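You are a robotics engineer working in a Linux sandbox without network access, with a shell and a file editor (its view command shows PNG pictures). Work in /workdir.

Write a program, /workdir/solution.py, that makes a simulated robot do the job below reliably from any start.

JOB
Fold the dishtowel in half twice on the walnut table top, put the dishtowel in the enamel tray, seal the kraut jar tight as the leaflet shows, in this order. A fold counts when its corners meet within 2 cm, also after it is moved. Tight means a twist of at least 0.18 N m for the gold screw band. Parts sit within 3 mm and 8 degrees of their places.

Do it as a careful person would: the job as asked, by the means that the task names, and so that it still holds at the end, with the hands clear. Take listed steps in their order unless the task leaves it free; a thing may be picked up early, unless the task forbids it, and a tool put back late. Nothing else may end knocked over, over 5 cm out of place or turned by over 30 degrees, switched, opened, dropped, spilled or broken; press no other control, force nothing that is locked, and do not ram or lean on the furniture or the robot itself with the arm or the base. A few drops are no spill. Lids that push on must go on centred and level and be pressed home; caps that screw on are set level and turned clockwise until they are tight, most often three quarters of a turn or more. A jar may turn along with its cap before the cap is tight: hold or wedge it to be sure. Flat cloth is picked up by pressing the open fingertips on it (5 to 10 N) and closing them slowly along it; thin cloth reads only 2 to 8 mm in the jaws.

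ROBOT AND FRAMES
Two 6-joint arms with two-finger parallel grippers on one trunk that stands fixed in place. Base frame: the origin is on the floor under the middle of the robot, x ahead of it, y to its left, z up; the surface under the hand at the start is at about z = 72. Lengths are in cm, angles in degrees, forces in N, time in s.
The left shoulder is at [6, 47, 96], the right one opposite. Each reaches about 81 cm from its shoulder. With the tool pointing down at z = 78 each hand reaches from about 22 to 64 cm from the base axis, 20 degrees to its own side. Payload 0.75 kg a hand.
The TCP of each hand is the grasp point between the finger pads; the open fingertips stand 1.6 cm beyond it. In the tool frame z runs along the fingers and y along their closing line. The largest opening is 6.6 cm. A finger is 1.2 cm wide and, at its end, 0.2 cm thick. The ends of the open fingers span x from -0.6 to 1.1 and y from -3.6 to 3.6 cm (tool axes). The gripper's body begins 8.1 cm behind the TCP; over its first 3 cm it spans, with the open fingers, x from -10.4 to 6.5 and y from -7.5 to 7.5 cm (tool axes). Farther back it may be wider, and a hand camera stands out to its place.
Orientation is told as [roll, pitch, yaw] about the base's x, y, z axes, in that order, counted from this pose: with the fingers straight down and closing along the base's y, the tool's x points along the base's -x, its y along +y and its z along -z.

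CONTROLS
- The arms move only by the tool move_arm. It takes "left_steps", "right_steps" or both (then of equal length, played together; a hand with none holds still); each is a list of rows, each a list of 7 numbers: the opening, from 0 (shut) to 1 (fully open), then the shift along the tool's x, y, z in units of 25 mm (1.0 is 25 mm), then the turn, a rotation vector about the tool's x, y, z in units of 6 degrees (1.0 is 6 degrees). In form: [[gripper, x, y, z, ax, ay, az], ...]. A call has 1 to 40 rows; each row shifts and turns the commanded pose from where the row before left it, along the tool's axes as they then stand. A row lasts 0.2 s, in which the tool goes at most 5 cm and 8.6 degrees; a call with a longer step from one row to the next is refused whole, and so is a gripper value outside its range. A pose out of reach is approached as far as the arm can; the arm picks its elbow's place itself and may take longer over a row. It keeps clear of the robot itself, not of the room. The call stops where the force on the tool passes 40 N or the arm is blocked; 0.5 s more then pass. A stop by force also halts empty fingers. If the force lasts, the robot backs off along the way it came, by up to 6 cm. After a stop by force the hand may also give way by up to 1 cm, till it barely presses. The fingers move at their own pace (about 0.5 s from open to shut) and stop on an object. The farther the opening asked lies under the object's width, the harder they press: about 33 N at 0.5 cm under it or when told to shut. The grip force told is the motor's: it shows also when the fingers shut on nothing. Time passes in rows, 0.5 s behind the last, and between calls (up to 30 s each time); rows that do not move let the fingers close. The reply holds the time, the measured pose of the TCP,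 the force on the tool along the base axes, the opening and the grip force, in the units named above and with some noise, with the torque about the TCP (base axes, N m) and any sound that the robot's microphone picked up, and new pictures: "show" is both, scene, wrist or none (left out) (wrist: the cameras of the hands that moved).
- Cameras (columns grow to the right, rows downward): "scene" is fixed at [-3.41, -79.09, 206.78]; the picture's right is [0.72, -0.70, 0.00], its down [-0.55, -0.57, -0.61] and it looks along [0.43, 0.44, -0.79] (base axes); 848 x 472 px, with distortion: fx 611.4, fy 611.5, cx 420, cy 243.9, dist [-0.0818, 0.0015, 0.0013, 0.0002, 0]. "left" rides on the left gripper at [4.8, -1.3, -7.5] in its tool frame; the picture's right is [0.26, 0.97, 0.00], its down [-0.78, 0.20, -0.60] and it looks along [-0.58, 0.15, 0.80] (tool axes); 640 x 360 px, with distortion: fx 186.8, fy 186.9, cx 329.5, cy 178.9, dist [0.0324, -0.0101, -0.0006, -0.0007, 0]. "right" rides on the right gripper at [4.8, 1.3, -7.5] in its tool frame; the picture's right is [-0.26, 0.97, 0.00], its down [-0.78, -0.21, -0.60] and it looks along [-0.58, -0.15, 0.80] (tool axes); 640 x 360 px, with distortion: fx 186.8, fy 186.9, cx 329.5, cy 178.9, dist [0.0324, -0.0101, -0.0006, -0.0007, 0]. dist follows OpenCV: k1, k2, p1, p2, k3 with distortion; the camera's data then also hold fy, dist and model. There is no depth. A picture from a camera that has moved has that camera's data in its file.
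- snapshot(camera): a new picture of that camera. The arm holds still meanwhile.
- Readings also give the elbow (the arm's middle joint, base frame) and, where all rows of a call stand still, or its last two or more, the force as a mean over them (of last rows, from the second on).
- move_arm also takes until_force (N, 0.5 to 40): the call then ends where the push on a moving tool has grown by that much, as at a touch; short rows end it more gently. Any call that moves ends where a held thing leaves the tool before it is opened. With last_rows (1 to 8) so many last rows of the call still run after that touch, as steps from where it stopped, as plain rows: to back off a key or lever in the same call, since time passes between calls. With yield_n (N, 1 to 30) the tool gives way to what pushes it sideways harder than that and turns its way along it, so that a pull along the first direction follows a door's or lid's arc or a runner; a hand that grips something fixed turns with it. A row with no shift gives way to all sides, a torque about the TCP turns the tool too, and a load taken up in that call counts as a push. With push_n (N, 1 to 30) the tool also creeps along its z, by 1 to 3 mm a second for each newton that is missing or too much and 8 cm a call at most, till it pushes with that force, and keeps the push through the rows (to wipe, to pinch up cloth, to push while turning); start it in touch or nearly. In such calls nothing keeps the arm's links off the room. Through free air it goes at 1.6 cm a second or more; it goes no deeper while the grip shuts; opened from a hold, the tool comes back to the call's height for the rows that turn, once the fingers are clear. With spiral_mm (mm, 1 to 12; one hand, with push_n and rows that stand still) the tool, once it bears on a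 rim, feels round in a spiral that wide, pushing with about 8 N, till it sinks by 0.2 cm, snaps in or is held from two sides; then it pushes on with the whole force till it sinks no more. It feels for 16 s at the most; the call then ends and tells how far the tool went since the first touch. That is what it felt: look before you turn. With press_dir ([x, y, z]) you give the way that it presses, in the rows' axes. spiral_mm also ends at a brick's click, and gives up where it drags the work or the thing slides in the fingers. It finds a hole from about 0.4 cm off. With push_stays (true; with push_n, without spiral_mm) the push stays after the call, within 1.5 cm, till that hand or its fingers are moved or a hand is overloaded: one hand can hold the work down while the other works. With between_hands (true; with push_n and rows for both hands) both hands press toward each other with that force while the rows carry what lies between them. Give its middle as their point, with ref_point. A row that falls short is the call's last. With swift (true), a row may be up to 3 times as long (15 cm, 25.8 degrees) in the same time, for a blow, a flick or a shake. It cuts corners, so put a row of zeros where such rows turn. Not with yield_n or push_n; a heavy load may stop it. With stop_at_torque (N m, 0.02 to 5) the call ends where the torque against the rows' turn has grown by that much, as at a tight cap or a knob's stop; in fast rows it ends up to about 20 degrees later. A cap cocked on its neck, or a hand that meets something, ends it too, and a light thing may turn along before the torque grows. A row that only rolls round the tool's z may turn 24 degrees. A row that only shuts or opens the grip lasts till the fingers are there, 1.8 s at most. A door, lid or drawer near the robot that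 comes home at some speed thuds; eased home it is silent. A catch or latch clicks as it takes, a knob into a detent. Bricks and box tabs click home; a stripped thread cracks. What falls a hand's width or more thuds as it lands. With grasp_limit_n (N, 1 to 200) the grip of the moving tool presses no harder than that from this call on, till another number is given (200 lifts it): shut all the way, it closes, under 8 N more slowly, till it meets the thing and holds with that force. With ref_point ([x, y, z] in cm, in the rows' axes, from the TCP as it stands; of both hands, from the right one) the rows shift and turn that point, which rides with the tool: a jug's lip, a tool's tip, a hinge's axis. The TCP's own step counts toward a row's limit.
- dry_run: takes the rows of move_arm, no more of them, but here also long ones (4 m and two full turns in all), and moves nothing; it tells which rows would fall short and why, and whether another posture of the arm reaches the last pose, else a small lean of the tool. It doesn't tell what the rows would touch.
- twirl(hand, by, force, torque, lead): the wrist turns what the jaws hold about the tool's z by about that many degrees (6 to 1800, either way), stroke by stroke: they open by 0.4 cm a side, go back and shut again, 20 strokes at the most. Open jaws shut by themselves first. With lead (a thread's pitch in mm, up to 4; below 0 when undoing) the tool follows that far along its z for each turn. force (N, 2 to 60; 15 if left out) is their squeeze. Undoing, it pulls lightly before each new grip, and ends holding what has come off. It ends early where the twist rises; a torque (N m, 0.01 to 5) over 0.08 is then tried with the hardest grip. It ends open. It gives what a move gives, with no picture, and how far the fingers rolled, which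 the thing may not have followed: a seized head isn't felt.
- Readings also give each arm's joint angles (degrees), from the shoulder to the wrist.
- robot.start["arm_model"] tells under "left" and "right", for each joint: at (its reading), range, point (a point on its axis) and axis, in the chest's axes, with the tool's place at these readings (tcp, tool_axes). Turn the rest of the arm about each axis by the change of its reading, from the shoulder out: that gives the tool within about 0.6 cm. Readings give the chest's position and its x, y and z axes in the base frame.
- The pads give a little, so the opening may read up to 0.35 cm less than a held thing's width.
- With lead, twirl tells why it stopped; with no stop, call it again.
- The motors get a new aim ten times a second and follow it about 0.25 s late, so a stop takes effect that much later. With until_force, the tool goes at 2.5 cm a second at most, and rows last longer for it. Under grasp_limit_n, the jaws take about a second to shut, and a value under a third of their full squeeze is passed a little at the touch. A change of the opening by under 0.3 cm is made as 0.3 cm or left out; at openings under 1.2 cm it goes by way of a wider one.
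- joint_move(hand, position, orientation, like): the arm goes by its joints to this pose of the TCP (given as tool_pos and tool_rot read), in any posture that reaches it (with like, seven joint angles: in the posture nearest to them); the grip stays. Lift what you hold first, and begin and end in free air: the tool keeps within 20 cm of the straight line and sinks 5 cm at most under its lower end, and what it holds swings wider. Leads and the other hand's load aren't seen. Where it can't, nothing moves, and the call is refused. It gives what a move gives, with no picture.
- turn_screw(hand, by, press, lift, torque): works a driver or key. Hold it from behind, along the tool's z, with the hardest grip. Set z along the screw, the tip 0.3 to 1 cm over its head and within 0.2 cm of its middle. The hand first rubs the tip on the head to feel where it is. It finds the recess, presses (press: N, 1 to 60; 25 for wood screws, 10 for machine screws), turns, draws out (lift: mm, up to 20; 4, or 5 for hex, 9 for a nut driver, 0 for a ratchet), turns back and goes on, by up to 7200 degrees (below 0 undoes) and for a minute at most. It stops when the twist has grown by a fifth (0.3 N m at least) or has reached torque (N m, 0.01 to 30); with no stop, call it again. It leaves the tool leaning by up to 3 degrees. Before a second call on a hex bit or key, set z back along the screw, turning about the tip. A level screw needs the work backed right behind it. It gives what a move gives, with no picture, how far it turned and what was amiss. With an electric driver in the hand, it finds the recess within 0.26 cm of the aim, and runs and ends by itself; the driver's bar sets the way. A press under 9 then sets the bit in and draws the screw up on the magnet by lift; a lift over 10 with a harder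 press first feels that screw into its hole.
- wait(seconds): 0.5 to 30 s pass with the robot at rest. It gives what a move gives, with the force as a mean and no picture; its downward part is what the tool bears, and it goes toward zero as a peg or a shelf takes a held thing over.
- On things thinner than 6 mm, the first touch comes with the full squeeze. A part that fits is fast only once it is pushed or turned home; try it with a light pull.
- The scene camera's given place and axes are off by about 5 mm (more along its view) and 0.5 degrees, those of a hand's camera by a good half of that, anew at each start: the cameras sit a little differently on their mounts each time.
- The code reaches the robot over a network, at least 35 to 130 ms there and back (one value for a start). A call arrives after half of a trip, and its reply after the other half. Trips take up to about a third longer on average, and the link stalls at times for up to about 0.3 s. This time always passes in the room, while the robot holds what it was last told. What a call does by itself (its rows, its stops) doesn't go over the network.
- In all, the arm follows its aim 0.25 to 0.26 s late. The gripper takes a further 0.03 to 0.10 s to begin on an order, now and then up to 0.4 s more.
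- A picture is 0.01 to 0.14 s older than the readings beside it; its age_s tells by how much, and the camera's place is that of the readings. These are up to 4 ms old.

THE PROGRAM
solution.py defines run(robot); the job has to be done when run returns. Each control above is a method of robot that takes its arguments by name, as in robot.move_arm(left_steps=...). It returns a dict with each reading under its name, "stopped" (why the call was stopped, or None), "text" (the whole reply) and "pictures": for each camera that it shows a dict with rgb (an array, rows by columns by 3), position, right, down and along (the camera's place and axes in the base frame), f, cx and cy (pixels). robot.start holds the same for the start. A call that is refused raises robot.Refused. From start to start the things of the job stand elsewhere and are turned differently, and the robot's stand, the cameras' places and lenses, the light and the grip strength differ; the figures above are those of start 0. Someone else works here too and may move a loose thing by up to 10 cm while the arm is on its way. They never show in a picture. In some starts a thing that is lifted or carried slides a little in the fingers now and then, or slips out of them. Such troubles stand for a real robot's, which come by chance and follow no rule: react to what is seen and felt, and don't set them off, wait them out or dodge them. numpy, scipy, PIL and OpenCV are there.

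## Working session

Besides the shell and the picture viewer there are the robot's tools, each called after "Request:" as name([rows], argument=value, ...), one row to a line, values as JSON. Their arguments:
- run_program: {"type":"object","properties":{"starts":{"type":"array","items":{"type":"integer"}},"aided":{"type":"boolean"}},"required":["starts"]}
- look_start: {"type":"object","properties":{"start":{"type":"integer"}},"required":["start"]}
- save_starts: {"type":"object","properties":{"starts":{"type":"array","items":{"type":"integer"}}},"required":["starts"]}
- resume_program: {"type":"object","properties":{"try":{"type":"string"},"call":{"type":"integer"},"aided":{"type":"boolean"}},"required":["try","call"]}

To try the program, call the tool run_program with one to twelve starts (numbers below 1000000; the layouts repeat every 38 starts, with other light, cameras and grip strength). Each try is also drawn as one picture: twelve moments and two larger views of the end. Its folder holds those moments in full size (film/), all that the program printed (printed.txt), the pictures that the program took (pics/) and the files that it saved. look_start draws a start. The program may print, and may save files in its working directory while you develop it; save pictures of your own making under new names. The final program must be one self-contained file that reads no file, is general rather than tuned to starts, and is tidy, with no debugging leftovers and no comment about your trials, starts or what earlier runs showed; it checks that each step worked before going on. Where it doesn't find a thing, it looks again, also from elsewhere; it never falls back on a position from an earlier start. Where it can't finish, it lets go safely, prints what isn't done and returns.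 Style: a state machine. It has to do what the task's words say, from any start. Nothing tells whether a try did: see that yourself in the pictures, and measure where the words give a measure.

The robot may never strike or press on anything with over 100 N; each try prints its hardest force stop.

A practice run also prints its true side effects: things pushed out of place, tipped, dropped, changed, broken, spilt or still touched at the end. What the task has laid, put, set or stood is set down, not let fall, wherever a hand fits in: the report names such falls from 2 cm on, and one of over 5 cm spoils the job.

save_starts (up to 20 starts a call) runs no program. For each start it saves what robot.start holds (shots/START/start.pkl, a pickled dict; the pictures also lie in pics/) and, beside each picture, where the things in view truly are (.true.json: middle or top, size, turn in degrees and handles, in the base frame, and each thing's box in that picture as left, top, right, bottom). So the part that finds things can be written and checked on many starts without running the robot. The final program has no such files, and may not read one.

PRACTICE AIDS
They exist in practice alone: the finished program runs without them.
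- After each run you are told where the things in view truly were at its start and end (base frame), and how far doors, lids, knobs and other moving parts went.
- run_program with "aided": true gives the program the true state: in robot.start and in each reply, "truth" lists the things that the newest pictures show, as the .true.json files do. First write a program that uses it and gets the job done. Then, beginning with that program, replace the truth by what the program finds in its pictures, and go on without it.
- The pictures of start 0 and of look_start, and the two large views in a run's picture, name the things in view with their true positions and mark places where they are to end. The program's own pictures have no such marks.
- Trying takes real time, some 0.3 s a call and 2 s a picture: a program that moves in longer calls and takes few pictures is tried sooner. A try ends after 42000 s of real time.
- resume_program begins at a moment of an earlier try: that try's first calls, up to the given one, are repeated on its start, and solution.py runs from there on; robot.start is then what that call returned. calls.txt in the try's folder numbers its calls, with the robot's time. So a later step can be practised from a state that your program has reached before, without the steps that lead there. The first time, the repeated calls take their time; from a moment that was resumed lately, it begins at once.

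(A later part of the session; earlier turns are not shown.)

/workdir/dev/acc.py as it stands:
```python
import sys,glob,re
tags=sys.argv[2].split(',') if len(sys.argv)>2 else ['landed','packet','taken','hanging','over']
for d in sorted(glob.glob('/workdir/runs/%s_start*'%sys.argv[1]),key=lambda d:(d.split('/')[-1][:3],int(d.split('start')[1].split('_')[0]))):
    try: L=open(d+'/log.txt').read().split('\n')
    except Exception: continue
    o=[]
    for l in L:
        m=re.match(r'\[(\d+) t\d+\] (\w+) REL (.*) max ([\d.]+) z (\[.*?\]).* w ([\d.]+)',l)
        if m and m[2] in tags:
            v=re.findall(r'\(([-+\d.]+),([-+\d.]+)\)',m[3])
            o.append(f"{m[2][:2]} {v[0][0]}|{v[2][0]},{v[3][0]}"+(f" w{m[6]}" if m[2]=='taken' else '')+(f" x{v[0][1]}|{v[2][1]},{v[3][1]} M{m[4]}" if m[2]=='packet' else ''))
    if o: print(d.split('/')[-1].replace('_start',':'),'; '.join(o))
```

Request:
run_program(starts=[0,2,8,10,15,20,3,4,5,9,18,22], aided=true)

```text
start 0: the program ran to its end; ended at 194 s after 82 calls; force stops 0; side effects: none; picture: runs/043_start0/film.png
truly, at the start (base frame, cm): dishtowel middle [50.9, -5.1, 72.1], its own corners [[35.7, 15.8, 72.1], [35.7, -24.4, 72.1], [65.5, -25.4, 72.1], [65.4, 14.9, 72.1]], 100% lying open; walnut table top top [64.0, -3.0, 72.0], turned -90.0 degrees; enamel tray top [62.4, -41.7, 72.4], turned -114.0 degrees; kraut jar middle [67.7, 20.4, 77.7], turned 87.0 degrees; stoneware pickle weight middle [48.4, 36.5, 73.0], turned -60.0 degrees; orange jar gasket middle [68.4, 36.6, 74.4], turned -96.0 degrees; white airlock lid middle [50.7, 22.9, 73.0], turned -70.0 degrees; black rubber bung middle [50.1, 29.0, 72.9], turned 98.0 degrees; clear airlock chamber middle [40.1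, 34.4, 74.5], turned 155.0 degrees; green airlock bell middle [57.9, 23.4, 73.5], turned -62.0 degrees; gold screw band middle [53.5, 51.2, 72.9], turned 62.0 degrees; red airlock cap middle [41.9, 31.6, 72.8], turned -80.0 degrees
truly, at the end (base frame, cm): dishtowel middle [62.6, -41.3, 73.0], its own corners [[50.7, -37.8, 72.6], [51.8, -38.0, 72.8], [51.5, -38.2, 73.0], [51.8, -38.0, 72.5]], 26% lying open; walnut table top top [64.0, -3.0, 72.0], turned -90.0 degrees; enamel tray top [62.4, -41.7, 72.4], turned -114.0 degrees; kraut jar middle [67.7, 20.4, 77.7], turned 87.0 degrees; stoneware pickle weight middle [48.4, 36.5, 73.0], turned -60.0 degrees; orange jar gasket middle [68.4, 36.6, 74.4], turned -96.0 degrees; white airlock lid middle [50.7, 22.9, 73.0], turned -70.0 degrees; black rubber bung middle [50.1, 29.0, 72.9], turned 98.0 degrees; clear airlock chamber middle [40.1, 34.4, 74.5], turned 155.0 degrees; green airlock bell middle [57.9, 23.4, 73.5], turned -62.0 degrees; gold screw band middle [53.5, 51.2, 72.9], turned 62.0 degrees; red airlock cap middle [41.9, 31.6, 72.8], turned -80.0 degrees; airlock parts board middle [62.5, 37.3, 73.5], turned -96.0 degrees; enamel tray middle [62.4, -41.7, 73.2], turned -114.0 degrees
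pinch_towel: the fingers have gathered the towel unevenly
Not done: seal the jar

start 2: the program ran to its end; ended at 195 s after 78 calls; force stops 0; side effects: none; picture: runs/043_start2/film.png
truly, at the start (base frame, cm): dishtowel middle [43.9, -9.4, 72.1], its own corners [[29.8, 12.3, 72.1], [27.8, -27.9, 72.1], [57.4, -30.4, 72.1], [59.4, 9.8, 72.1]], 100% lying open; walnut table top top [59.0, -8.0, 72.0], turned -90.0 degrees; enamel tray top [50.6, -46.4, 72.4], turned -73.0 degrees; kraut jar middle [61.9, 19.6, 77.7], turned -152.0 degrees; stoneware pickle weight middle [36.6, 20.6, 73.0], turned -141.0 degrees; orange jar gasket middle [62.1, 35.1, 74.4], turned -114.0 degrees; white airlock lid middle [34.6, 28.0, 73.0], turned 180.0 degrees; black rubber bung middle [44.6, 16.0, 72.9], turned -178.0 degrees; clear airlock chamber middle [61.9, 41.9, 74.5], turned 108.0 degrees; green airlock bell middle [39.9, 37.5, 73.5], turned 55.0 degrees; gold screw band middle [45.7, 24.5, 72.9], turned -113.0 degrees; red airlock cap middle [29.9, 17.8, 72.8], turned -28.0 degrees; airlock parts board middle [56.7, 37.5, 73.5], turned -114.0 degrees
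truly, at the end (base frame, cm): dishtowel middle [47.7, -47.4, 72.8], its own corners [[38.6, -39.1, 72.6], [38.8, -39.5, 72.8], [39.1, -39.7, 73.0], [39.4, -40.0, 72.5]], 27% lying open; walnut table top top [59.0, -8.0, 72.0], turned -90.0 degrees; enamel tray top [50.6, -46.4, 72.4], turned -73.0 degrees; kraut jar middle [61.9, 19.6, 77.7], turned -152.0 degrees; stoneware pickle weight middle [36.6, 20.6, 73.0], turned -141.0 degrees; orange jar gasket middle [62.1, 35.1, 74.4], turned -114.0 degrees; white airlock lid middle [34.6, 28.0, 73.0], turned 180.0 degrees; black rubber bung middle [44.6, 16.0, 72.9], turned -178.0 degrees; clear airlock chamber middle [61.9, 41.9, 74.5], turned 108.0 degrees; green airlock bell middle [39.9, 37.5, 73.5], turned 55.0 degrees; gold screw band middle [45.7, 24.5, 72.9], turned -113.0 degrees; red airlock cap middle [29.9, 17.8, 72.8], turned -28.0 degrees; enamel tray middle [50.6, -46.4, 73.2], turned -73.0 degrees; airlock parts board middle [56.7, 37.5, 73.5], turned -114.0 degrees
pinch_towel: the fingers have gathered the towel unevenly
Not done: seal the jar

start 8: the program ran to its end; ended at 207 s after 83 calls; force stops 1, the hardest at 40 N; side effects: none; picture: runs/043_start8/film.png
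truly, at the start (base frame, cm): dishtowel middle [49.3, -11.0, 72.1], its own corners [[34.2, 10.0, 72.1], [34.0, -30.2, 72.1], [63.7, -31.4, 72.1], [63.9, 8.9, 72.1]], 100% lying open; walnut table top top [59.0, -8.0, 72.0], turned -90.0 degrees; enamel tray top [54.5, -47.2, 72.4], turned -83.0 degrees; kraut jar middle [61.6, 20.3, 77.7], turned -163.0 degrees; stoneware pickle weight middle [46.2, 12.3, 73.0], turned 179.0 degrees; orange jar gasket middle [55.8, 32.6, 74.4], turned -105.0 degrees; white airlock lid middle [42.7, 21.4, 73.0], turned 8.0 degrees; black rubber bung middle [63.4, 37.8, 72.9], turned -95.0 degrees; clear airlock chamber middle [50.7, 22.5, 74.5], turned -55.0 degrees; green airlock bell middle [37.1, 28.3, 73.5], turned 4.0 degrees; gold screw band middle [31.1, 16.8, 72.9], turned 168.0 degrees; red airlock cap middle [28.7, 33.8, 72.8], turned 116.0 degrees; airlock parts board middle [50.0, 34.1, 73.5], turned -105.0 degrees
truly, at the end (base frame, cm): dishtowel middle [49.4, -49.1, 72.9], its own corners [[42.5, -38.8, 72.7], [43.1, -39.4, 72.8], [43.0, -39.4, 73.0], [42.9, -39.9, 72.5]], 25% lying open; walnut table top top [59.0, -8.0, 72.0], turned -90.0 degrees; enamel tray top [54.5, -47.2, 72.4], turned -83.0 degrees; kraut jar middle [61.6, 20.3, 77.7], turned -163.0 degrees; stoneware pickle weight middle [46.2, 12.3, 73.0], turned 179.0 degrees; white airlock lid middle [42.7, 21.4, 73.0], turned 8.0 degrees; black rubber bung middle [63.4, 37.8, 72.9], turned -95.0 degrees; clear airlock chamber middle [50.7, 22.5, 74.5], turned -55.0 degrees; green airlock bell middle [37.1, 28.3, 73.5], turned 4.0 degrees; gold screw band middle [31.1, 16.8, 72.9], turned 168.0 degrees; red airlock cap middle [28.7, 33.8, 72.8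], turned 116.0 degrees; airlock parts board middle [50.0, 34.1, 73.5], turned -105.0 degrees; enamel tray middle [54.5, -47.2, 73.2], turned -83.0 degrees
pinch_towel: the fingers have gathered the towel unevenly
Not done: seal the jar

start 10: the program ran to its end; ended at 195 s after 83 calls; force stops 0; side effects: none; picture: runs/043_start10/film.png
truly, at the start (base frame, cm): dishtowel middle [45.9, -10.1, 72.1], its own corners [[30.7, 10.8, 72.1], [30.7, -29.4, 72.1], [60.5, -30.4, 72.1], [60.4, 9.9, 72.1]], 100% lying open; walnut table top top [59.0, -8.0, 72.0], turned -90.0 degrees; enamel tray top [50.4, -49.0, 72.4], turned -66.0 degrees; kraut jar middle [44.1, 16.7, 77.7], turned -30.0 degrees; stoneware pickle weight middle [53.8, 22.5, 73.0], turned 139.0 degrees; orange jar gasket middle [59.9, 33.3, 74.4], turned -89.0 degrees; white airlock lid middle [26.7, 32.0, 73.0], turned 91.0 degrees; black rubber bung middle [58.6, 40.2, 72.9], turned 90.0 degrees; clear airlock chamber middle [39.6, 26.2, 74.5], turned -128.0 degrees; green airlock bell middle [62.0, 44.8, 73.5], turned 84.0 degrees; gold screw band middle [31.3, 17.8, 72.9], turned 173.0 degrees; red airlock cap middle [35.8, 36.4, 72.8], turned -174.0 degrees; airlock parts board middle [53.9, 33.2, 73.5], turned -89.0 degrees
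truly, at the end (base frame, cm): dishtowel middle [49.7, -49.8, 72.8], its own corners [[39.9, -42.5, 72.7], [39.7, -43.1, 72.8], [39.7, -43.3, 73.0], [40.7, -43.6, 72.5]], 28% lying open; walnut table top top [59.0, -8.0, 72.0], turned -90.0 degrees; enamel tray top [50.4, -49.0, 72.4], turned -66.0 degrees; kraut jar middle [44.1, 16.7, 77.7], turned -30.0 degrees; stoneware pickle weight middle [53.8, 22.5, 73.0], turned 139.0 degrees; orange jar gasket middle [59.9, 33.3, 74.4], turned -89.0 degrees; white airlock lid middle [26.7, 32.0, 73.0], turned 91.0 degrees; black rubber bung middle [58.6, 40.2, 72.9], turned 90.0 degrees; clear airlock chamber middle [39.6, 26.2, 74.5], turned -128.0 degrees; green airlock bell middle [62.0, 44.8, 73.5], turned 84.0 degrees; gold screw band middle [31.3, 17.8, 72.9], turned 173.0 degrees; red airlock cap middle [35.8, 36.4, 72.8], turned -174.0 degrees; airlock parts board middle [53.9, 33.2, 73.5], turned -89.0 degrees; enamel tray middle [50.4, -49.0, 73.2], turned -66.0 degrees
pinch_towel: the fingers have gathered the towel unevenly
Not done: seal the jar

start 15: the program ran to its end; ended at 288 s after 125 calls; force stops 0; side effects: none; picture: runs/043_start15/film.png
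truly, at the start (base frame, cm): dishtowel middle [50.9, -10.1, 72.1], its own corners [[35.7, 10.8, 72.1], [35.7, -29.4, 72.1], [65.5, -30.4, 72.1], [65.4, 9.9, 72.1]], 100% lying open; walnut table top top [64.0, -8.0, 72.0], turned -90.0 degrees; kraut jar middle [58.4, 14.9, 77.7], turned -96.0 degrees; stoneware pickle weight middle [68.4, 18.2, 73.0], turned -1.0 degrees; orange jar gasket middle [65.5, 30.7, 74.4], turned -113.0 degrees; white airlock lid middle [47.4, 13.7, 73.0], turned -90.0 degrees; black rubber bung middle [42.7, 19.4, 72.9], turned -32.0 degrees; clear airlock chamber middle [44.6, 40.5, 74.5], turned -42.0 degrees; green airlock bell middle [42.4, 41.9, 73.5], turned -42.0 degrees; gold screw band middle [33.1, 17.5, 72.9], turned -79.0 degrees; red airlock cap middle [40.1, 28.9, 72.8], turned -58.0 degrees
truly, at the end (base frame, cm): dishtowel middle [40.9, -9.9, 71.9], its own corners [[27.9, 8.8, 66.8], [27.8, -30.5, 71.8], [57.1, -28.2, 72.1], [52.9, 11.3, 72.1]], 97% lying open; walnut table top top [64.0, -8.0, 72.0], turned -90.0 degrees; enamel tray top [50.7, -44.6, 72.4], turned -82.0 degrees; kraut jar middle [58.4, 14.9, 77.7], turned -96.0 degrees; stoneware pickle weight middle [68.4, 18.2, 73.0], turned -1.0 degrees; orange jar gasket middle [65.6, 33.1, 74.4], turned -141.0 degrees; white airlock lid middle [54.6, 41.1, 74.0], turned -54.0 degrees; black rubber bung middle [42.7, 19.4, 72.9], turned -32.0 degrees; clear airlock chamber middle [44.6, 40.5, 74.5], turned -42.0 degrees; green airlock bell middle [42.4, 41.9, 73.5], turned -42.0 degrees; gold screw band middle [33.1, 17.5, 72.9], turned -79.0 degrees; red airlock cap middle [40.1, 28.9, 72.8], turned -58.0 degrees; enamel tray middle [50.7, -44.6,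 73.2], turned -82.0 degrees; airlock parts board middle [61.9, 37.8, 73.5], turned -141.0 degrees
pinch_towel: the fingers have gathered the towel unevenly
reach_towel: the towel is not where it was
pinch_towel: the fingers have gathered the towel unevenly
smooth_towel: the towel is not where it was
smooth_towel: the towel is not where it was
smooth_towel: the towel is not where it was
Not done: fold the dishtowel once; fold it a second time; lay it in the tray; seal the jar

start 20: the program ran to its end; ended at 146 s after 64 calls; force stops 0; side effects: none; picture: runs/043_start20/film.png
truly, at the start (base frame, cm): dishtowel middle [45.9, 4.9, 72.1], its own corners [[30.7, 25.8, 72.1], [30.7, -14.4, 72.1], [60.5, -15.4, 72.1], [60.4, 24.9, 72.1]], 100% lying open; walnut table top top [59.0, 7.0, 72.0], turned -90.0 degrees; enamel tray top [45.9, -32.4, 72.4], turned -106.0 degrees; kraut jar middle [59.3, 31.0, 77.7], turned -170.0 degrees; stoneware pickle weight middle [44.7, 38.5, 73.0], turned 80.0 degrees; orange jar gasket middle [56.5, 52.2, 74.4], turned -81.0 degrees; white airlock lid middle [45.5, 30.6, 73.0], turned -162.0 degrees; black rubber bung middle [66.3, 49.0, 72.9], turned -157.0 degrees; clear airlock chamber middle [47.7, 53.7, 75.5], turned -105.0 degrees; green airlock bell middle [52.8, 42.5, 73.5], turned -118.0 degrees; gold screw band middle [32.0, 38.6, 72.9], turned -81.0 degrees; red airlock cap middle [34.1, 49.6, 72.8], turned 153.0 degrees; airlock parts board middle [50.6, 51.3, 73.5], turned -81.0 degrees; enamel tray middle [45.9, -32.4, 73.2], turned -106.0 degrees
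truly, at the end (base frame, cm): dishtowel middle [35.3, 13.4, 72.6], its own corners [[27.5, 23.2, 72.2], [29.6, 23.5, 72.4], [29.4, 23.3, 72.5], [28.0, 21.9, 72.1]], 26% lying open; walnut table top top [59.0, 7.0, 72.0], turned -90.0 degrees; enamel tray top [45.9, -32.4, 72.4], turned -106.0 degrees; kraut jar middle [59.3, 31.0, 77.7], turned -170.0 degrees; stoneware pickle weight middle [44.7, 38.5, 73.0], turned 80.0 degrees; orange jar gasket middle [56.5, 52.2, 74.4], turned -81.0 degrees; white airlock lid middle [45.5, 30.6, 73.0], turned -162.0 degrees; black rubber bung middle [66.3, 49.0, 72.9], turned -157.0 degrees; clear airlock chamber middle [47.7, 53.7, 75.5], turned -105.0 degrees; green airlock bell middle [52.8, 42.5, 73.5], turned -118.0 degrees; gold screw band middle [32.0, 38.6, 72.9], turned -81.0 degrees; red airlock cap middle [34.1, 49.6, 72.8], turned 153.0 degrees; airlock parts board middle [50.6, 51.3, 73.5], turned -81.0 degrees; kraut jar leaflet middle [75.5, 20.9, 85.3], turned -90.0 degrees
pinch_towel: the fingers have gathered the towel unevenly
fold_again: a move was cut short: right hand out of reach, approached as far as the arm can
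Not done: fold it a second time; lay it in the tray; seal the jar

start 3: the program ran to its end; ended at 197 s after 81 calls; force stops 0; side effects: none; picture: runs/043_start3/film.png
truly, at the start (base frame, cm): dishtowel middle [45.9, -0.1, 72.1], its own corners [[30.7, 20.8, 72.1], [30.7, -19.4, 72.1], [60.5, -20.4, 72.1], [60.4, 19.9, 72.1]], 100% lying open; walnut table top top [59.0, 2.0, 72.0], turned -90.0 degrees; enamel tray top [50.7, -34.0, 72.4], turned -96.0 degrees; kraut jar middle [51.0, 30.5, 77.7], turned 166.0 degrees; stoneware pickle weight middle [61.9, 26.5, 73.0], turned 3.0 degrees; orange jar gasket middle [57.7, 45.5, 74.4], turned -96.0 degrees; white airlock lid middle [37.8, 30.6, 73.0], turned 128.0 degrees; black rubber bung middle [65.6, 43.7, 72.9], turned 84.0 degrees; clear airlock chamber middle [51.9, 51.9, 74.5], turned 129.0 degrees; green airlock bell middle [69.7, 31.0, 73.5], turned -70.0 degrees; gold screw band middle [33.9, 46.8, 72.9], turned -153.0 degrees; red airlock cap middle [29.0, 31.0, 72.8], turned -39.0 degrees; airlock parts board middle [51.7, 46.2, 73.5], turned -96.0 degrees; enamel tray middle [50.7, -34.0, 73.2], turned -96.0 degrees
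truly, at the end (base frame, cm): dishtowel middle [46.6, -34.4, 72.9], its own corners [[40.7, -23.7, 72.7], [40.8, -24.3, 72.8], [40.8, -24.2, 73.0], [40.9, -24.6, 72.5]], 27% lying open; walnut table top top [59.0, 2.0, 72.0], turned -90.0 degrees; enamel tray top [50.7, -34.0, 72.4], turned -96.0 degrees; kraut jar middle [51.0, 30.5, 77.7], turned 166.0 degrees; stoneware pickle weight middle [61.9, 26.5, 73.0], turned 3.0 degrees; orange jar gasket middle [57.7, 45.5, 74.4], turned -96.0 degrees; white airlock lid middle [37.8, 30.6, 73.0], turned 128.0 degrees; black rubber bung middle [65.6, 43.7, 72.9], turned 84.0 degrees; clear airlock chamber middle [51.9, 51.9, 74.5], turned 129.0 degrees; green airlock bell middle [69.7, 31.0, 73.5], turned -70.0 degrees; gold screw band middle [33.9, 46.8, 72.9], turned -153.0 degrees; red airlock cap middle [29.0, 31.0, 72.8], turned -39.0 degrees; enamel tray middle [50.7, -34.0, 73.2], turned -96.0 degrees; airlock parts board middle [51.7, 46.2, 73.5], turned -96.0 degrees
pinch_towel: the fingers have gathered the towel unevenly
Not done: seal the jar

start 4: the program ran to its end; ended at 125 s after 49 calls; force stops 0; side effects: none; picture: runs/043_start4/film.png
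truly, at the start (base frame, cm): dishtowel middle [45.9, -0.1, 72.1], its own corners [[30.7, 20.8, 72.1], [30.7, -19.4, 72.1], [60.5, -20.4, 72.1], [60.4, 19.9, 72.1]], 100% lying open; walnut table top top [59.0, 2.0, 72.0], turned -90.0 degrees; enamel tray top [53.2, -38.2, 72.4], turned -89.0 degrees; kraut jar middle [56.6, 25.5, 77.7], turned -81.0 degrees; stoneware pickle weight middle [52.5, 33.8, 73.0], turned -3.0 degrees; orange jar gasket middle [54.8, 43.5, 74.4], turned -103.0 degrees; white airlock lid middle [45.5, 31.3, 73.0], turned -146.0 degrees; black rubber bung middle [62.1, 48.4, 72.9], turned -80.0 degrees; clear airlock chamber middle [25.9, 31.7, 74.5], turned 35.0 degrees; green airlock bell middle [66.7, 26.1, 73.5], turned 24.0 degrees; gold screw band middle [35.3, 25.6, 72.9], turned -27.0 degrees; red airlock cap middle [34.6, 40.8, 72.8], turned 49.0 degrees; airlock parts board middle [49.0, 44.8, 73.5], turned -103.0 degrees
truly, at the end (base frame, cm): dishtowel middle [50.7, -39.5, 72.9], its own corners [[44.3, -29.0, 72.6], [44.1, -29.7, 72.9], [44.1, -29.7, 73.1], [44.5, -30.2, 72.5]], 25% lying open; walnut table top top [59.0, 2.0, 72.0], turned -90.0 degrees; enamel tray top [53.2, -38.2, 72.4], turned -89.0 degrees; kraut jar middle [56.6, 25.5, 77.7], turned -81.0 degrees; stoneware pickle weight middle [52.5, 33.8, 73.0], turned -3.0 degrees; orange jar gasket middle [54.8, 43.5, 74.4], turned -103.0 degrees; white airlock lid middle [45.5, 31.3, 73.0], turned -146.0 degrees; black rubber bung middle [62.1, 48.4, 72.9], turned -80.0 degrees; clear airlock chamber middle [25.9, 31.7, 74.5], turned 35.0 degrees; green airlock bell middle [66.7, 26.1, 73.5], turned 24.0 degrees; gold screw band middle [35.3, 25.6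, 72.9], turned -27.0 degrees; red airlock cap middle [34.6, 40.8, 72.8], turned 49.0 degrees; enamel tray middle [53.2, -38.2, 73.2], turned -89.0 degrees; airlock parts board middle [49.0, 44.8, 73.5], turned -103.0 degrees
Not done: seal the jar

start 5: the program ran to its end; ended at 127 s after 48 calls; force stops 0; side effects: none; picture: runs/043_start5/film.png
truly, at the start (base frame, cm): dishtowel middle [44.2, -0.2, 72.1], its own corners [[28.0, 20.0, 72.1], [29.8, -20.1, 72.1], [59.5, -19.8, 72.1], [57.7, 20.4, 72.1]], 100% lying open; walnut table top top [59.0, 2.0, 72.0], turned -90.0 degrees; kraut jar middle [52.9, 33.0, 77.7], turned -90.0 degrees; stoneware pickle weight middle [45.3, 54.7, 73.0], turned -55.0 degrees; orange jar gasket middle [56.5, 43.0, 74.4], turned -90.0 degrees; white airlock lid middle [66.5, 47.4, 73.0], turned -114.0 degrees; black rubber bung middle [51.9, 49.0, 72.9], turned -23.0 degrees; clear airlock chamber middle [37.5, 26.7, 74.5], turned 41.0 degrees; green airlock bell middle [72.1, 30.7, 73.5], turned 37.0 degrees; gold screw band middle [28.6, 36.0, 72.9], turned 167.0 degrees; red airlock cap middle [40.9, 24.5, 72.8], turned 122.0 degrees; airlock parts board middle [50.5, 43.0, 73.5], turned -90.0 degrees; kraut jar leaflet middle [75.6, -0.2, 85.3], turned -83.0 degrees
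truly, at the end (base frame, cm): dishtowel middle [53.1, -38.6, 72.8], its own corners [[47.1, -27.8, 72.6], [46.9, -28.5, 72.9], [47.2, -28.4, 73.0], [47.1, -29.3, 72.5]], 26% lying open; walnut table top top [59.0, 2.0, 72.0], turned -90.0 degrees; enamel tray top [56.0, -38.0, 72.4], turned -95.0 degrees; kraut jar middle [52.9, 33.0, 77.7], turned -90.0 degrees; stoneware pickle weight middle [45.3, 54.7, 73.0], turned -55.0 degrees; orange jar gasket middle [56.5, 43.0, 74.4], turned -90.0 degrees; white airlock lid middle [66.5, 47.4, 73.0], turned -114.0 degrees; black rubber bung middle [51.9, 49.0, 72.9], turned -23.0 degrees; clear airlock chamber middle [37.5, 26.7, 74.5], turned 41.0 degrees; green airlock bell middle [72.1, 30.7, 73.5], turned 37.0 degrees; gold screw band middle [28.6, 36.0, 72.9], turned 167.0 degrees; red airlock cap middle [40.9, 24.5, 72.8], turned 122.0 degrees; airlock parts board middle [50.5, 43.0, 73.5], turned -90.0 degrees; enamel tray middle [56.0, -38.0, 73.2], turned -95.0 degrees
Not done: seal the jar

start 9: the program ran to its end; ended at 160 s after 67 calls; force stops 0; side effects: none; picture: runs/043_start9/film.png
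truly, at the start (base frame, cm): dishtowel middle [45.9, -0.1, 72.1], its own corners [[30.7, 20.8, 72.1], [30.7, -19.4, 72.1], [60.5, -20.4, 72.1], [60.4, 19.9, 72.1]], 100% lying open; walnut table top top [59.0, 2.0, 72.0], turned -90.0 degrees; enamel tray top [53.8, -38.8, 72.4], turned -70.0 degrees; kraut jar middle [59.4, 25.6, 77.7], turned -103.0 degrees; stoneware pickle weight middle [53.5, 55.0, 73.0], turned -55.0 degrees; orange jar gasket middle [56.8, 43.1, 74.4], turned -89.0 degrees; white airlock lid middle [68.7, 42.4, 73.0], turned -16.0 degrees; black rubber bung middle [36.9, 18.0, 73.1], turned 137.0 degrees; clear airlock chamber middle [40.0, 31.8, 74.5], turned -79.0 degrees; green airlock bell middle [33.8, 31.8, 73.5], turned 50.0 degrees; gold screw band middle [35.6, 49.8, 72.9], turned -10.0 degrees; red airlock cap middle [48.3, 28.4, 72.8], turned 48.0 degrees; airlock parts board middle [50.8, 43.0, 73.5], turned -89.0 degrees
truly, at the end (base frame, cm): dishtowel middle [51.3, -40.9, 72.9], its own corners [[42.3, -32.7, 72.5], [41.8, -33.6, 72.8], [41.9, -33.7, 73.0], [42.8, -34.4, 72.5]], 27% lying open; walnut table top top [59.0, 2.0, 72.0], turned -90.0 degrees; enamel tray top [53.8, -38.8, 72.4], turned -70.0 degrees; kraut jar middle [59.4, 25.6, 77.7], turned -103.0 degrees; stoneware pickle weight middle [53.5, 55.0, 73.0], turned -55.0 degrees; orange jar gasket middle [56.8, 43.1, 74.4], turned -89.0 degrees; white airlock lid middle [68.7, 42.4, 73.0], turned -16.0 degrees; black rubber bung middle [33.2, 40.0, 72.9], turned 134.0 degrees; clear airlock chamber middle [40.0, 31.8, 74.5], turned -79.0 degrees; green airlock bell middle [33.8, 31.8, 73.5], turned 50.0 degrees; gold screw band middle [35.6, 49.8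, 72.9], turned -10.0 degrees; red airlock cap middle [48.3, 28.4, 72.8], turned 48.0 degrees; airlock parts board middle [50.8, 43.0, 73.5], turned -89.0 degrees; enamel tray middle [53.8, -38.8, 73.2], turned -70.0 degrees
Not done: seal the jar

start 18: the program ran to its end; ended at 138 s after 54 calls; force stops 0; side effects: none; picture: runs/043_start18/film.png
truly, at the start (base frame, cm): dishtowel middle [53.0, 4.2, 72.1], its own corners [[38.5, 25.6, 72.1], [37.2, -14.6, 72.1], [66.8, -16.6, 72.1], [68.1, 23.6, 72.1]], 100% lying open; walnut table top top [64.0, 7.0, 72.0], turned -90.0 degrees; enamel tray top [60.7, -35.1, 72.4], turned -111.0 degrees; kraut jar middle [60.4, 36.0, 77.7], turned -84.0 degrees; stoneware pickle weight middle [65.4, 59.3, 73.0], turned 169.0 degrees; orange jar gasket middle [59.8, 46.7, 74.4], turned -94.0 degrees; white airlock lid middle [50.4, 36.5, 73.0], turned -78.0 degrees; black rubber bung middle [31.6, 41.8, 72.9], turned 166.0 degrees; clear airlock chamber middle [53.1, 46.2, 75.5], turned 167.0 degrees; green airlock bell middle [38.3, 46.1, 73.5], turned 124.0 degrees; gold screw band middle [38.6, 36.2, 72.9], turned -81.0 degrees; red airlock cap middle [72.5, 31.8, 72.8], turned 66.0 degrees; airlock parts board middle [53.8, 47.0, 73.5], turned -94.0 degrees
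truly, at the end (base frame, cm): dishtowel middle [60.7, -35.1, 72.9], its own corners [[48.6, -33.3, 72.6], [49.2, -33.5, 72.9], [49.0, -33.1, 73.1], [49.6, -33.9, 72.5]], 27% lying open; walnut table top top [64.0, 7.0, 72.0], turned -90.0 degrees; enamel tray top [60.7, -35.1, 72.4], turned -111.0 degrees; kraut jar middle [60.4, 36.0, 77.7], turned -84.0 degrees; stoneware pickle weight middle [65.4, 59.3, 73.0], turned 169.0 degrees; orange jar gasket middle [59.8, 46.7, 74.4], turned -94.0 degrees; white airlock lid middle [50.4, 36.5, 73.0], turned -78.0 degrees; black rubber bung middle [31.6, 41.8, 72.9], turned 166.0 degrees; clear airlock chamber middle [53.1, 46.2, 75.5], turned 167.0 degrees; green airlock bell middle [38.3, 46.1, 73.5], turned 124.0 degrees; gold screw band middle [38.6, 36.2, 72.9], turned -81.0 degrees; red airlock cap middle [72.5, 31.8, 72.8], turned 66.0 degrees; airlock parts board middle [53.8, 47.0, 73.5], turned -94.0 degrees; enamel tray middle [60.7, -35.1, 73.2], turned -111.0 degrees
Not done: seal the jar

start 22: the program ran to its end; ended at 164 s after 69 calls; force stops 0; side effects: none; picture: runs/043_start22/film.png
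truly, at the start (base frame, cm): dishtowel middle [50.9, -5.1, 72.1], its own corners [[35.7, 15.8, 72.1], [35.7, -24.4, 72.1], [65.5, -25.4, 72.1], [65.4, 14.9, 72.1]], 100% lying open; walnut table top top [64.0, -3.0, 72.0], turned -90.0 degrees; enamel tray top [46.2, -42.4, 72.4], turned -101.0 degrees; kraut jar middle [64.8, 25.5, 77.7], turned -114.0 degrees; stoneware pickle weight middle [37.8, 32.0, 73.0], turned 9.0 degrees; orange jar gasket middle [70.1, 41.5, 74.4], turned -77.0 degrees; white airlock lid middle [52.1, 25.2, 73.0], turned -49.0 degrees; black rubber bung middle [44.1, 13.1, 73.1], turned -113.0 degrees; clear airlock chamber middle [44.1, 34.2, 74.5], turned -176.0 degrees; green airlock bell middle [40.2, 40.7, 73.5], turned -90.0 degrees; gold screw band middle [40.0, 24.2, 72.9], turned 128.0 degrees; red airlock cap middle [47.3, 34.3, 72.8], turned 60.0 degrees
truly, at the end (base frame, cm): dishtowel middle [43.0, -42.1, 72.8], its own corners [[38.4, -30.2, 72.5], [37.8, -31.6, 72.7], [38.1, -31.5, 72.8], [39.8, -31.8, 72.5]], 27% lying open; walnut table top top [64.0, -3.0, 72.0], turned -90.0 degrees; enamel tray top [46.2, -42.4, 72.4], turned -101.0 degrees; kraut jar middle [64.8, 25.5, 77.7], turned -114.0 degrees; stoneware pickle weight middle [37.8, 32.0, 73.0], turned 9.0 degrees; orange jar gasket middle [70.1, 41.5, 74.4], turned -77.0 degrees; white airlock lid middle [52.1, 25.2, 73.0], turned -49.0 degrees; black rubber bung middle [54.7, 34.5, 73.0], turned -80.0 degrees; clear airlock chamber middle [44.1, 34.2, 74.5], turned -176.0 degrees; green airlock bell middle [40.2, 40.7, 73.5], turned -90.0 degrees; gold screw band middle [40.0, 24.2, 72.9], turned 128.0 degrees; red airlock cap middle [47.3, 34.3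, 72.8], turned 60.0 degrees; enamel tray middle [46.2, -42.4, 73.2], turned -101.0 degrees; airlock parts board middle [64.3, 40.1, 73.5], turned -77.0 degrees
Not done: seal the jar
```

```bash
cd /workdir; for s in 0 2 8 10 15 20 3 4 5 9 18 22; do echo "== $s"; grep -E "true near|hems|breadths|TROUBLE|flat|raised" runs/043_start$s/log.txt | cut -c1-200; done; python3 dev/fa.py 043; python3 dev/acc.py 043
```

```text
== 0
[7 t21] flat err [ 0.33 -0.39] -0.4 40.2 29.8
[14 t35] true near [3.6 2.3] far [1.7 2.5] [0.2, 0.2]
[16 t35] hems near [4.41 2.34] far [0.64 2.21]
[16 t35] TROUBLE pinch_towel the fingers have gathered the towel unevenly 
[23 t51] raised [28.8 29. ] c0(+21.3,+11.8,0.1) c3(+19.3,-16.9,0.1) c2(-20.3,-16.3,0.1) c1(-18.8,+12.7,0.1)
[26 t61] raised [29.5 29.7] c0(+21.3,+16.1,0.1) c3(+19.4,-13.3,0.1) c2(-20.6,-12.6,0.1) c1(-18.8,+17.0,0.1)
[38 t90] flat err [ 0.3  -0.34] -0.5 40.2 29.8
[44 t105] true near [2.3 2.1] far [2.4 2.3] [0.2, 0.2]
[46 t105] hems near [2.45 2.2 ] far [2.4  2.22]
[51 t115] breadths [12.65 13.17]
== 2
[4 t14] flat err [-0.09 -0.86] -1.6 40.2 29.8
[10 t32] true near [2.8 1.9] far [2.5 4.1] [0.21, 0.21]
[12 t32] hems near [2.56 0.97] far [2.72 4.46]
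[12 t32] TROUBLE pinch_towel the fingers have gathered the towel unevenly 
[19 t48] raised [28.5 28.8] c0(+21.3,+12.4,0.1) c3(+19.1,-16.1,0.1) c2(-20.4,-15.8,0.1) c1(-18.9,+13.0,0.1)
[22 t58] raised [29.6 29.4] c0(+21.4,+16.5,0.1) c3(+19.7,-13.0,0.1) c2(-20.2,-12.4,0.1) c1(-18.9,+17.0,0.1)
[34 t88] flat err [-0.17 -0.73] -1.4 40.2 29.8
[39 t103] true near [2.2 1.8] far [2.6 2.5] [0.21, 0.21]
[41 t103] hems near [2.6  2.19] far [2.25 2.28]
[46 t113] breadths [12.6 13.1]
== 8
[7 t22] flat err [ 0.84 -0.14] -0.9 40.2 29.8
[12 t44] true near [2.1 1.9] far [2.9 2.6] [0.2, 0.2]
[14 t44] hems near [0.86 1.96] far [3.83 1.81]
[14 t44] TROUBLE pinch_towel the fingers have gathered the towel unevenly 
[21 t59] raised [29.2 29.5] c0(+20.3,+13.8,0.1) c3(+19.3,-15.3,0.1) c2(-19.9,-16.0,0.1) c1(-19.9,+13.5,0.1)
[24 t69] raised [29.5 29.5] c0(+20.1,+18.2,0.1) c3(+19.4,-11.3,0.1) c2(-20.5,-11.8,0.1) c1(-19.9,+17.7,0.1)
[36 t97] flat err [ 0.73 -0.13] -0.7 40.2 29.8
[42 t113] true near [3.  1.8] far [2.2 2.2] [0.2, 0.2]
[44 t113] hems near [2.72 1.81] far [2.05 1.53]
[49 t122] breadths [12.57 13.53]
== 10
[7 t22] flat err [ 0.11 -0.52] -1.0 40.2 29.8
[14 t36] true near [3.4 2.7] far [2.7 1.9] [0.18, 0.18]
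[16 t36] hems near [2.87 4.07] far [2.49 0.57]
[16 t36] TROUBLE pinch_towel the fingers have gathered the towel unevenly 
[23 t51] raised [27.4 29.5] c0(+20.9,+11.9,0.1) c3(+20.6,-15.5,0.1) c2(-19.4,-17.5,0.1) c1(-19.2,+12.0,0.1)
[26 t61] raised [29.5 29.6] c0(+20.8,+16.5,0.1) c3(+20.5,-13.0,0.1) c2(-19.5,-14.0,0.1) c1(-19.0,+15.6,0.1)
[38 t90] flat err [ 0.12 -0.56] -0.6 40.2 29.8
[44 t106] true near [2.5 2. ] far [2.3 2.4] [0.22, 0.18]
[46 t106] hems near [2.56 2.23] far [2.15 2.3 ]
[51 t115] breadths [12.7  12.95]
== 15
[24 t56] flat err [0.45 0.11] -0.5 40.2 29.8
[30 t72] true near [2.1 3.7] far [2.9 5.3] [0.23, 0.21]
[32 t72] hems near [3.36 2.25] far [1.53 5.54]
[32 t72] TROUBLE pinch_towel the fingers have gathered the towel unevenly 
[36 t78] raised [25.4 21.1] c0(+19.6,+13.7,0.1) c3(+18.2,-11.7,0.1) c2(-21.8,-9.8,0.1) c1(-20.5,+11.3,0.1)
[39 t86] raised [28.  25.5] c0(+19.5,+16.2,-3.0) c3(+18.6,-11.6,0.1) c2(-21.5,-10.3,0.1) c1(-20.5,+15.2,0.1)
[51 t114] TROUBLE reach_towel the towel is not where it was 
[61 t139] flat err [0.43 0.56] -7.1 40.2 29.8
[65 t152] true near [1.7 2. ] far [1.6 2.5] [0.16, 0.23]
[67 t152] hems near [1.15 5.92] far [4.08 2.26]
[67 t152] TROUBLE pinch_towel the fingers have gathered the towel unevenly 
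[74 t168] raised [29.5 24.4] c0(+17.5,+15.4,0.1) c3(+20.1,-14.0,0.1) c2(-19.7,-15.9,0.1) c1(-21.3,+8.5,0.1)
[77 t177] raised [26.9 28.4] c0(+17.4,+16.7,-4.0) c3(+21.8,-9.6,0.1) c2(-17.7,-16.3,0.1) c1(-21.4,+11.8,-0.9)
[87 t198] TROUBLE smooth_towel the towel is not where it was 
[92 t212] raised [29.4 29.3] c0(+17.3,+15.6,0.1) c3(+21.4,-13.5,0.1) c2(-17.5,-20.1,0.1) c1(-21.6,+8.9,0.1)
[95 t221] raised [26.8 29.1] c0(+17.4,+16.8,-4.2) c3(+22.0,-9.2,0.1) c2(-17.1,-16.9,0.1) c1(-21.7,+11.9,-1.1)
[105 t242] TROUBLE smooth_towel the towel is not where it was 
[110 t255] raised [29.4 29.3] c0(+16.8,+16.0,0.1) c3(+21.6,-13.0,0.1) c2(-17.1,-20.8,0.1) c1(-22.1,+8.1,0.1)
[113 t265] raised [25.7 29.4] c0(+16.9,+15.8,-5.2) c3(+22.6,-8.6,0.1) c2(-16.0,-17.8,0.1) c1(-22.1,+10.9,-0.2)
[123 t286] TROUBLE smooth_towel the towel is not where it was 
== 20
[4 t13] flat err [-0.18  0.27] 0.1 40.2 29.8
[10 t31] true near [1.9 2.7] far [3.1 2.2] [0.22, 0.22]
[12 t31] hems near [0.78 4.15] far [3.91 0.83]
[12 t31] TROUBLE pinch_towel the fingers have gathered the towel unevenly 
[19 t48] raised [29.3 29.1] c0(+19.9,+12.7,0.1) c3(+19.3,-16.6,0.1) c2(-20.8,-17.0,0.1) c1(-20.3,+12.1,0.1)
[22 t58] raised [29.5 29.6] c0(+19.8,+16.8,0.1) c3(+19.5,-12.7,0.1) c2(-20.6,-13.3,0.1) c1(-20.2,+16.3,0.1)
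[34 t86] flat err [-0.17  0.25] 0.4 40.2 29.8
[40 t102] true near [2.6 2. ] far [2.3 2.4] [0.18, 0.22]
[42 t102] hems near [2.48 2.33] far [2.26 2.38]
[47 t113] breadths [12.68 13.05]
[61 t142] TROUBLE fold_again a move was cut short: right hand out of reach, approached as far as the arm can 
== 3
[4 t13] flat err [ 0.06 -0.16] -1.1 40.2 29.8
[11 t31] true near [2.8 3. ] far [2.5 4. ] [0.21, 0.26]
[13 t31] hems near [2.94 2.54] far [2.69 3.58]
[13 t31] TROUBLE pinch_towel the fingers have gathered the towel unevenly 
[20 t48] raised [28.9 28. ] c0(+20.0,+12.5,0.1) c3(+18.6,-16.3,0.1) c2(-21.1,-15.7,0.1) c1(-20.3,+12.3,0.1)
[23 t58] raised [29.6 29.2] c0(+20.1,+16.1,0.1) c3(+18.5,-13.4,0.1) c2(-21.3,-12.5,0.1) c1(-20.2,+16.7,0.1)
[35 t86] flat err [ 0.01 -0.01] -1.1 40.2 29.8
[41 t102] true near [2.6 1.8] far [2.5 2.6] [0.19, 0.26]
[43 t102] hems near [2.84 2.2 ] far [2.7  2.63]
[48 t112] breadths [12.4  13.33]
== 4
[4 t13] flat err [ 0.37 -0.36] -1.1 40.2 29.8
[9 t30] true near [2.7 2.1] far [2.2 2.4] [0.21, 0.25]
[11 t30] hems near [2.38 2.11] far [2.05 1.96]
[16 t40] breadths [12.82 13.23]
== 5
[4 t13] flat err [-0.15 -0.61] -1.3 40.2 29.8
[8 t29] true near [2.7 2.1] far [2.3 2.6] [0.2, 0.2]
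[10 t29] hems near [2.16 1.95] far [2.06 2.05]
[15 t39] breadths [12.94 13.52]
== 9
[21 t50] flat err [ 0.18 -0.49] -0.8 40.2 29.8
[27 t66] true near [2.5 2.2] far [2.6 2.5] [0.22, 0.18]
[29 t66] hems near [2.46 2.18] far [2.43 2.47]
[34 t76] breadths [12.82 13.14]
== 18
[7 t23] flat err [ 0.42 -0.45] -1.2 40.2 29.8
[13 t41] true near [2.7 2.2] far [2.6 2.5] [0.2, 0.2]
[15 t41] hems near [2.36 2.15] far [2.11 2.14]
[20 t52] breadths [12.98 13.37]
== 22
[24 t55] flat err [ 0.41 -0.9 ] -1.5 40.2 29.8
[28 t69] true near [2.6 2. ] far [2.7 2.7] [0.2, 0.2]
[30 t69] hems near [2.55 2.11] far [2.63 2.65]
[35 t79] breadths [13.35 13.21]
043 0   laid L [3.1 2.3] R [0.8 0.1] grip R [0.9 0. ] cor ['-1.7', '4.9'] lerr ['0.55', '1.16'] | pk L [3.2 2.2] R [-0.3  0.1] flap [0.6 0.4] 3.9 | end [-0.4 -0.2] 1.1
043 2   laid L [1.5 0.5] R [0.7 0.6] grip R [0.2 0.4] cor ['-0.7', '4.8'] lerr ['-0.34', '0.78'] | pk L [1.2 0.6] R [0.  0.5] flap [ 0.2 -0.2] 1.3 | end [-0.  0.] 1.2
043 3   laid L [1.2 0.4] R [0.9 0.1] grip R [0.7 0.4] cor ['-1.5', '4.6'] lerr ['0.29', '0.19'] | pk L [1.2 0.4] R [-0.1  0.1] flap [ 0.6 -0.4] 1.4 | end [-0. -0.] 0.9
043 4   laid L [1.3 0.4] R [0.9 0.1] grip R [0.9 0.1] cor ['-1.8', '4.7'] lerr ['0.0', '0.29'] | pk L [1.2 0.4] R [-0.3  0. ] flap [0.2 0.2] 1.3 | end [-0.1  0.3] 1.2
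043 5   laid L [1.9 0.2] R [1.  0.7] grip R [0.8 0.4] cor ['-1.4', '5.'] lerr ['-0.08', '0.71'] | pk L [1.6 0.2] R [-0.5  0.5] flap [ 0.6 -0. ] 1.7 | end [0.1 0. ] 1.5
043 8   laid L [ 2.2 -0.1] R [0.7 0. ] grip R [0.4 0.1] cor ['-1.4', '4.7'] lerr ['0.13', '-0.29'] | pk L [1.4 0.2] R [-0.1  0. ] flap [ 0.4 -0.3] 1.4 | end [-0.1 -0.4] 1.2
043 9   laid L [2.3 0. ] R [1.  0.7] grip R [0.8 0.5] cor ['-1.3', '5.2'] lerr ['0.13', '0.32'] | pk L [1.8 0.2] R [-0.5  0.4] flap [0.6 0.4] 1.7 | end [0.2 0.7] 1.8
043 10  laid L [1.1 0.6] R [0.8 0.6] grip R [0.5 0.3] cor ['-1.5', '4.9'] lerr ['-0.2', '0.55'] | pk L [1.2 0.4] R [-0.1  0.2] flap [0.4 0.3] 1.3 | end [0.1 0.6] 1.4
043 18  laid L [1.3 0.4] R [0.8 0. ] grip R [ 0.7 -0.2] cor ['-1.4', '4.5'] lerr ['-0.17', '0.16'] | pk L [1.2 0.2] R [-0.1  0. ] flap [ 0.2 -0.1] 1.2 | end [ 0.2 -0.2] 1.2
043 22  laid L [5.4 6.1] R [0.7 0.3] grip R [0.5 0.3] cor ['-1.2', '4.7'] lerr ['1.0', '2.83'] | pk L [5.8 5.8] R [-0.1  0.3] flap [1.2 2.8] 8.2 | end [-0.8  1. ] 2.1
043:0 la +1.6|+0.4,+0.2; pa +1.6|+0.7,+0.4 x+1.1|+0.3,+0.4 M3.9; pa +1.5|+0.6,+0.4 x+1.2|+0.4,+0.4 M3.9; ta +1.6|+0.6,+0.3 w0.43; ha +1.0|+0.3,+0.2; ov +0.3|-0.4,-0.6; pa +0.5|-0.4,-0.5 x+0.3|+0.0,-0.3 M1.1
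043:2 la +0.5|-0.8,-0.7; pa +0.6|+0.2,+0.2 x+0.3|-0.4,+0.1 M1.3; pa +0.6|+0.2,+0.1 x+0.4|-0.4,+0.1 M1.3; ta +0.6|+0.2,+0.1 w0.33; ha +0.6|-0.3,-0.1; ov +0.5|-0.5,-0.2; pa +0.5|-0.2,+0.1 x+0.3|-0.1,+0.2 M1.2
043:3 la +0.6|-0.6,-0.3; pa +0.6|+0.7,+0.6 x+0.2|-0.4,-0.3 M1.4; pa +0.6|+0.8,+0.6 x+0.2|-0.4,-0.3 M1.5; ta +0.5|+0.8,+0.7 w0.3; ha +0.6|+0.1,+0.1; ov +0.4|-0.1,-0.1; pa +0.4|-0.0,-0.1 x+0.1|-0.0,-0.0 M0.9
043:4 la +0.6|-2.6,-0.5; pa +0.6|+0.3,+0.0 x+0.2|+0.2,+0.2 M1.3; pa +0.5|+0.2,+0.0 x+0.3|+0.3,+0.2 M1.2; ta +0.6|+0.3,+0.0 w0.38; ha +0.6|-0.2,-0.1; ov +0.6|-0.2,-0.2; pa +0.6|-0.1,-0.1 x+0.1|+0.3,+0.3 M1.2
043:5 la +0.8|+0.2,+0.3; pa +0.8|+0.8,+0.3 x+0.1|-0.3,+0.2 M1.7; pa +0.9|+0.8,+0.4 x+0.0|-0.2,+0.2 M1.8; ta +0.9|+0.8,+0.4 w0.32; ha +0.8|+0.3,+0.1; ov +0.7|+0.1,+0.0; pa +0.7|+0.2,+0.0 x+0.1|-0.1,+0.2 M1.5
043:8 la +0.7|-0.8,-0.3; pa +0.7|+0.5,+0.4 x+0.1|-0.3,-0.3 M1.4; pa +0.7|+0.5,+0.4 x+0.2|-0.2,-0.2 M1.4; ta +0.7|+0.6,+0.4 w0.42; ha +0.7|+0.1,+0.2; ov +0.6|-0.2,-0.1; pa +0.6|-0.1,-0.1 x+0.1|-0.3,-0.4 M1.2
043:9 la +0.9|+0.1,-0.0; pa +0.9|+0.8,+0.3 x+0.1|+0.2,+0.6 M1.7; pa +0.9|+0.7,+0.3 x+0.0|+0.1,+0.6 M1.8; ta +0.9|+0.5,+0.3 w0.44; ha +0.9|+0.0,+0.3; ov +0.8|+0.0,+0.1; pa +0.9|+0.1,+0.2 x-0.1|+0.7,+0.7 M1.8
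043:10 la +0.6|-0.1,+0.3; pa +0.6|+0.5,+0.4 x+0.2|+0.2,+0.4 M1.3; pa +0.6|+0.4,+0.4 x+0.2|+0.2,+0.5 M1.3; ta +0.7|+0.5,+0.4 w0.7; ha +0.6|+0.2,+0.2; ov +0.6|+0.0,+0.2; pa +0.7|+0.0,+0.2 x+0.1|+0.6,+0.6 M1.4
043:18 la +0.6|-1.1,-0.3; pa +0.6|+0.3,+0.2 x+0.1|-0.1,-0.1 M1.2; pa +0.6|+0.3,+0.2 x+0.1|-0.0,-0.1 M1.2; ta +0.6|+0.3,+0.2 w0.37; ha +0.4|-0.0,+0.0; ov +0.4|+0.0,+0.0; pa +0.6|+0.4,-0.0 x+0.1|-0.3,-0.1 M1.2
043:22 la +2.6|+0.6,+0.9; pa +2.9|+1.2,+1.1 x+2.9|+2.6,+2.9 M8.2; pa +2.9|+1.1,+1.0 x+2.9|+2.6,+2.9 M8.2; ta +3.0|+1.3,+1.2 w0.41; ha +2.8|+1.1,+0.9; ov +0.6|-1.1,-1.2; pa +0.6|-0.7,-0.9 x+0.9|+0.9,+1.1 M2.1
```

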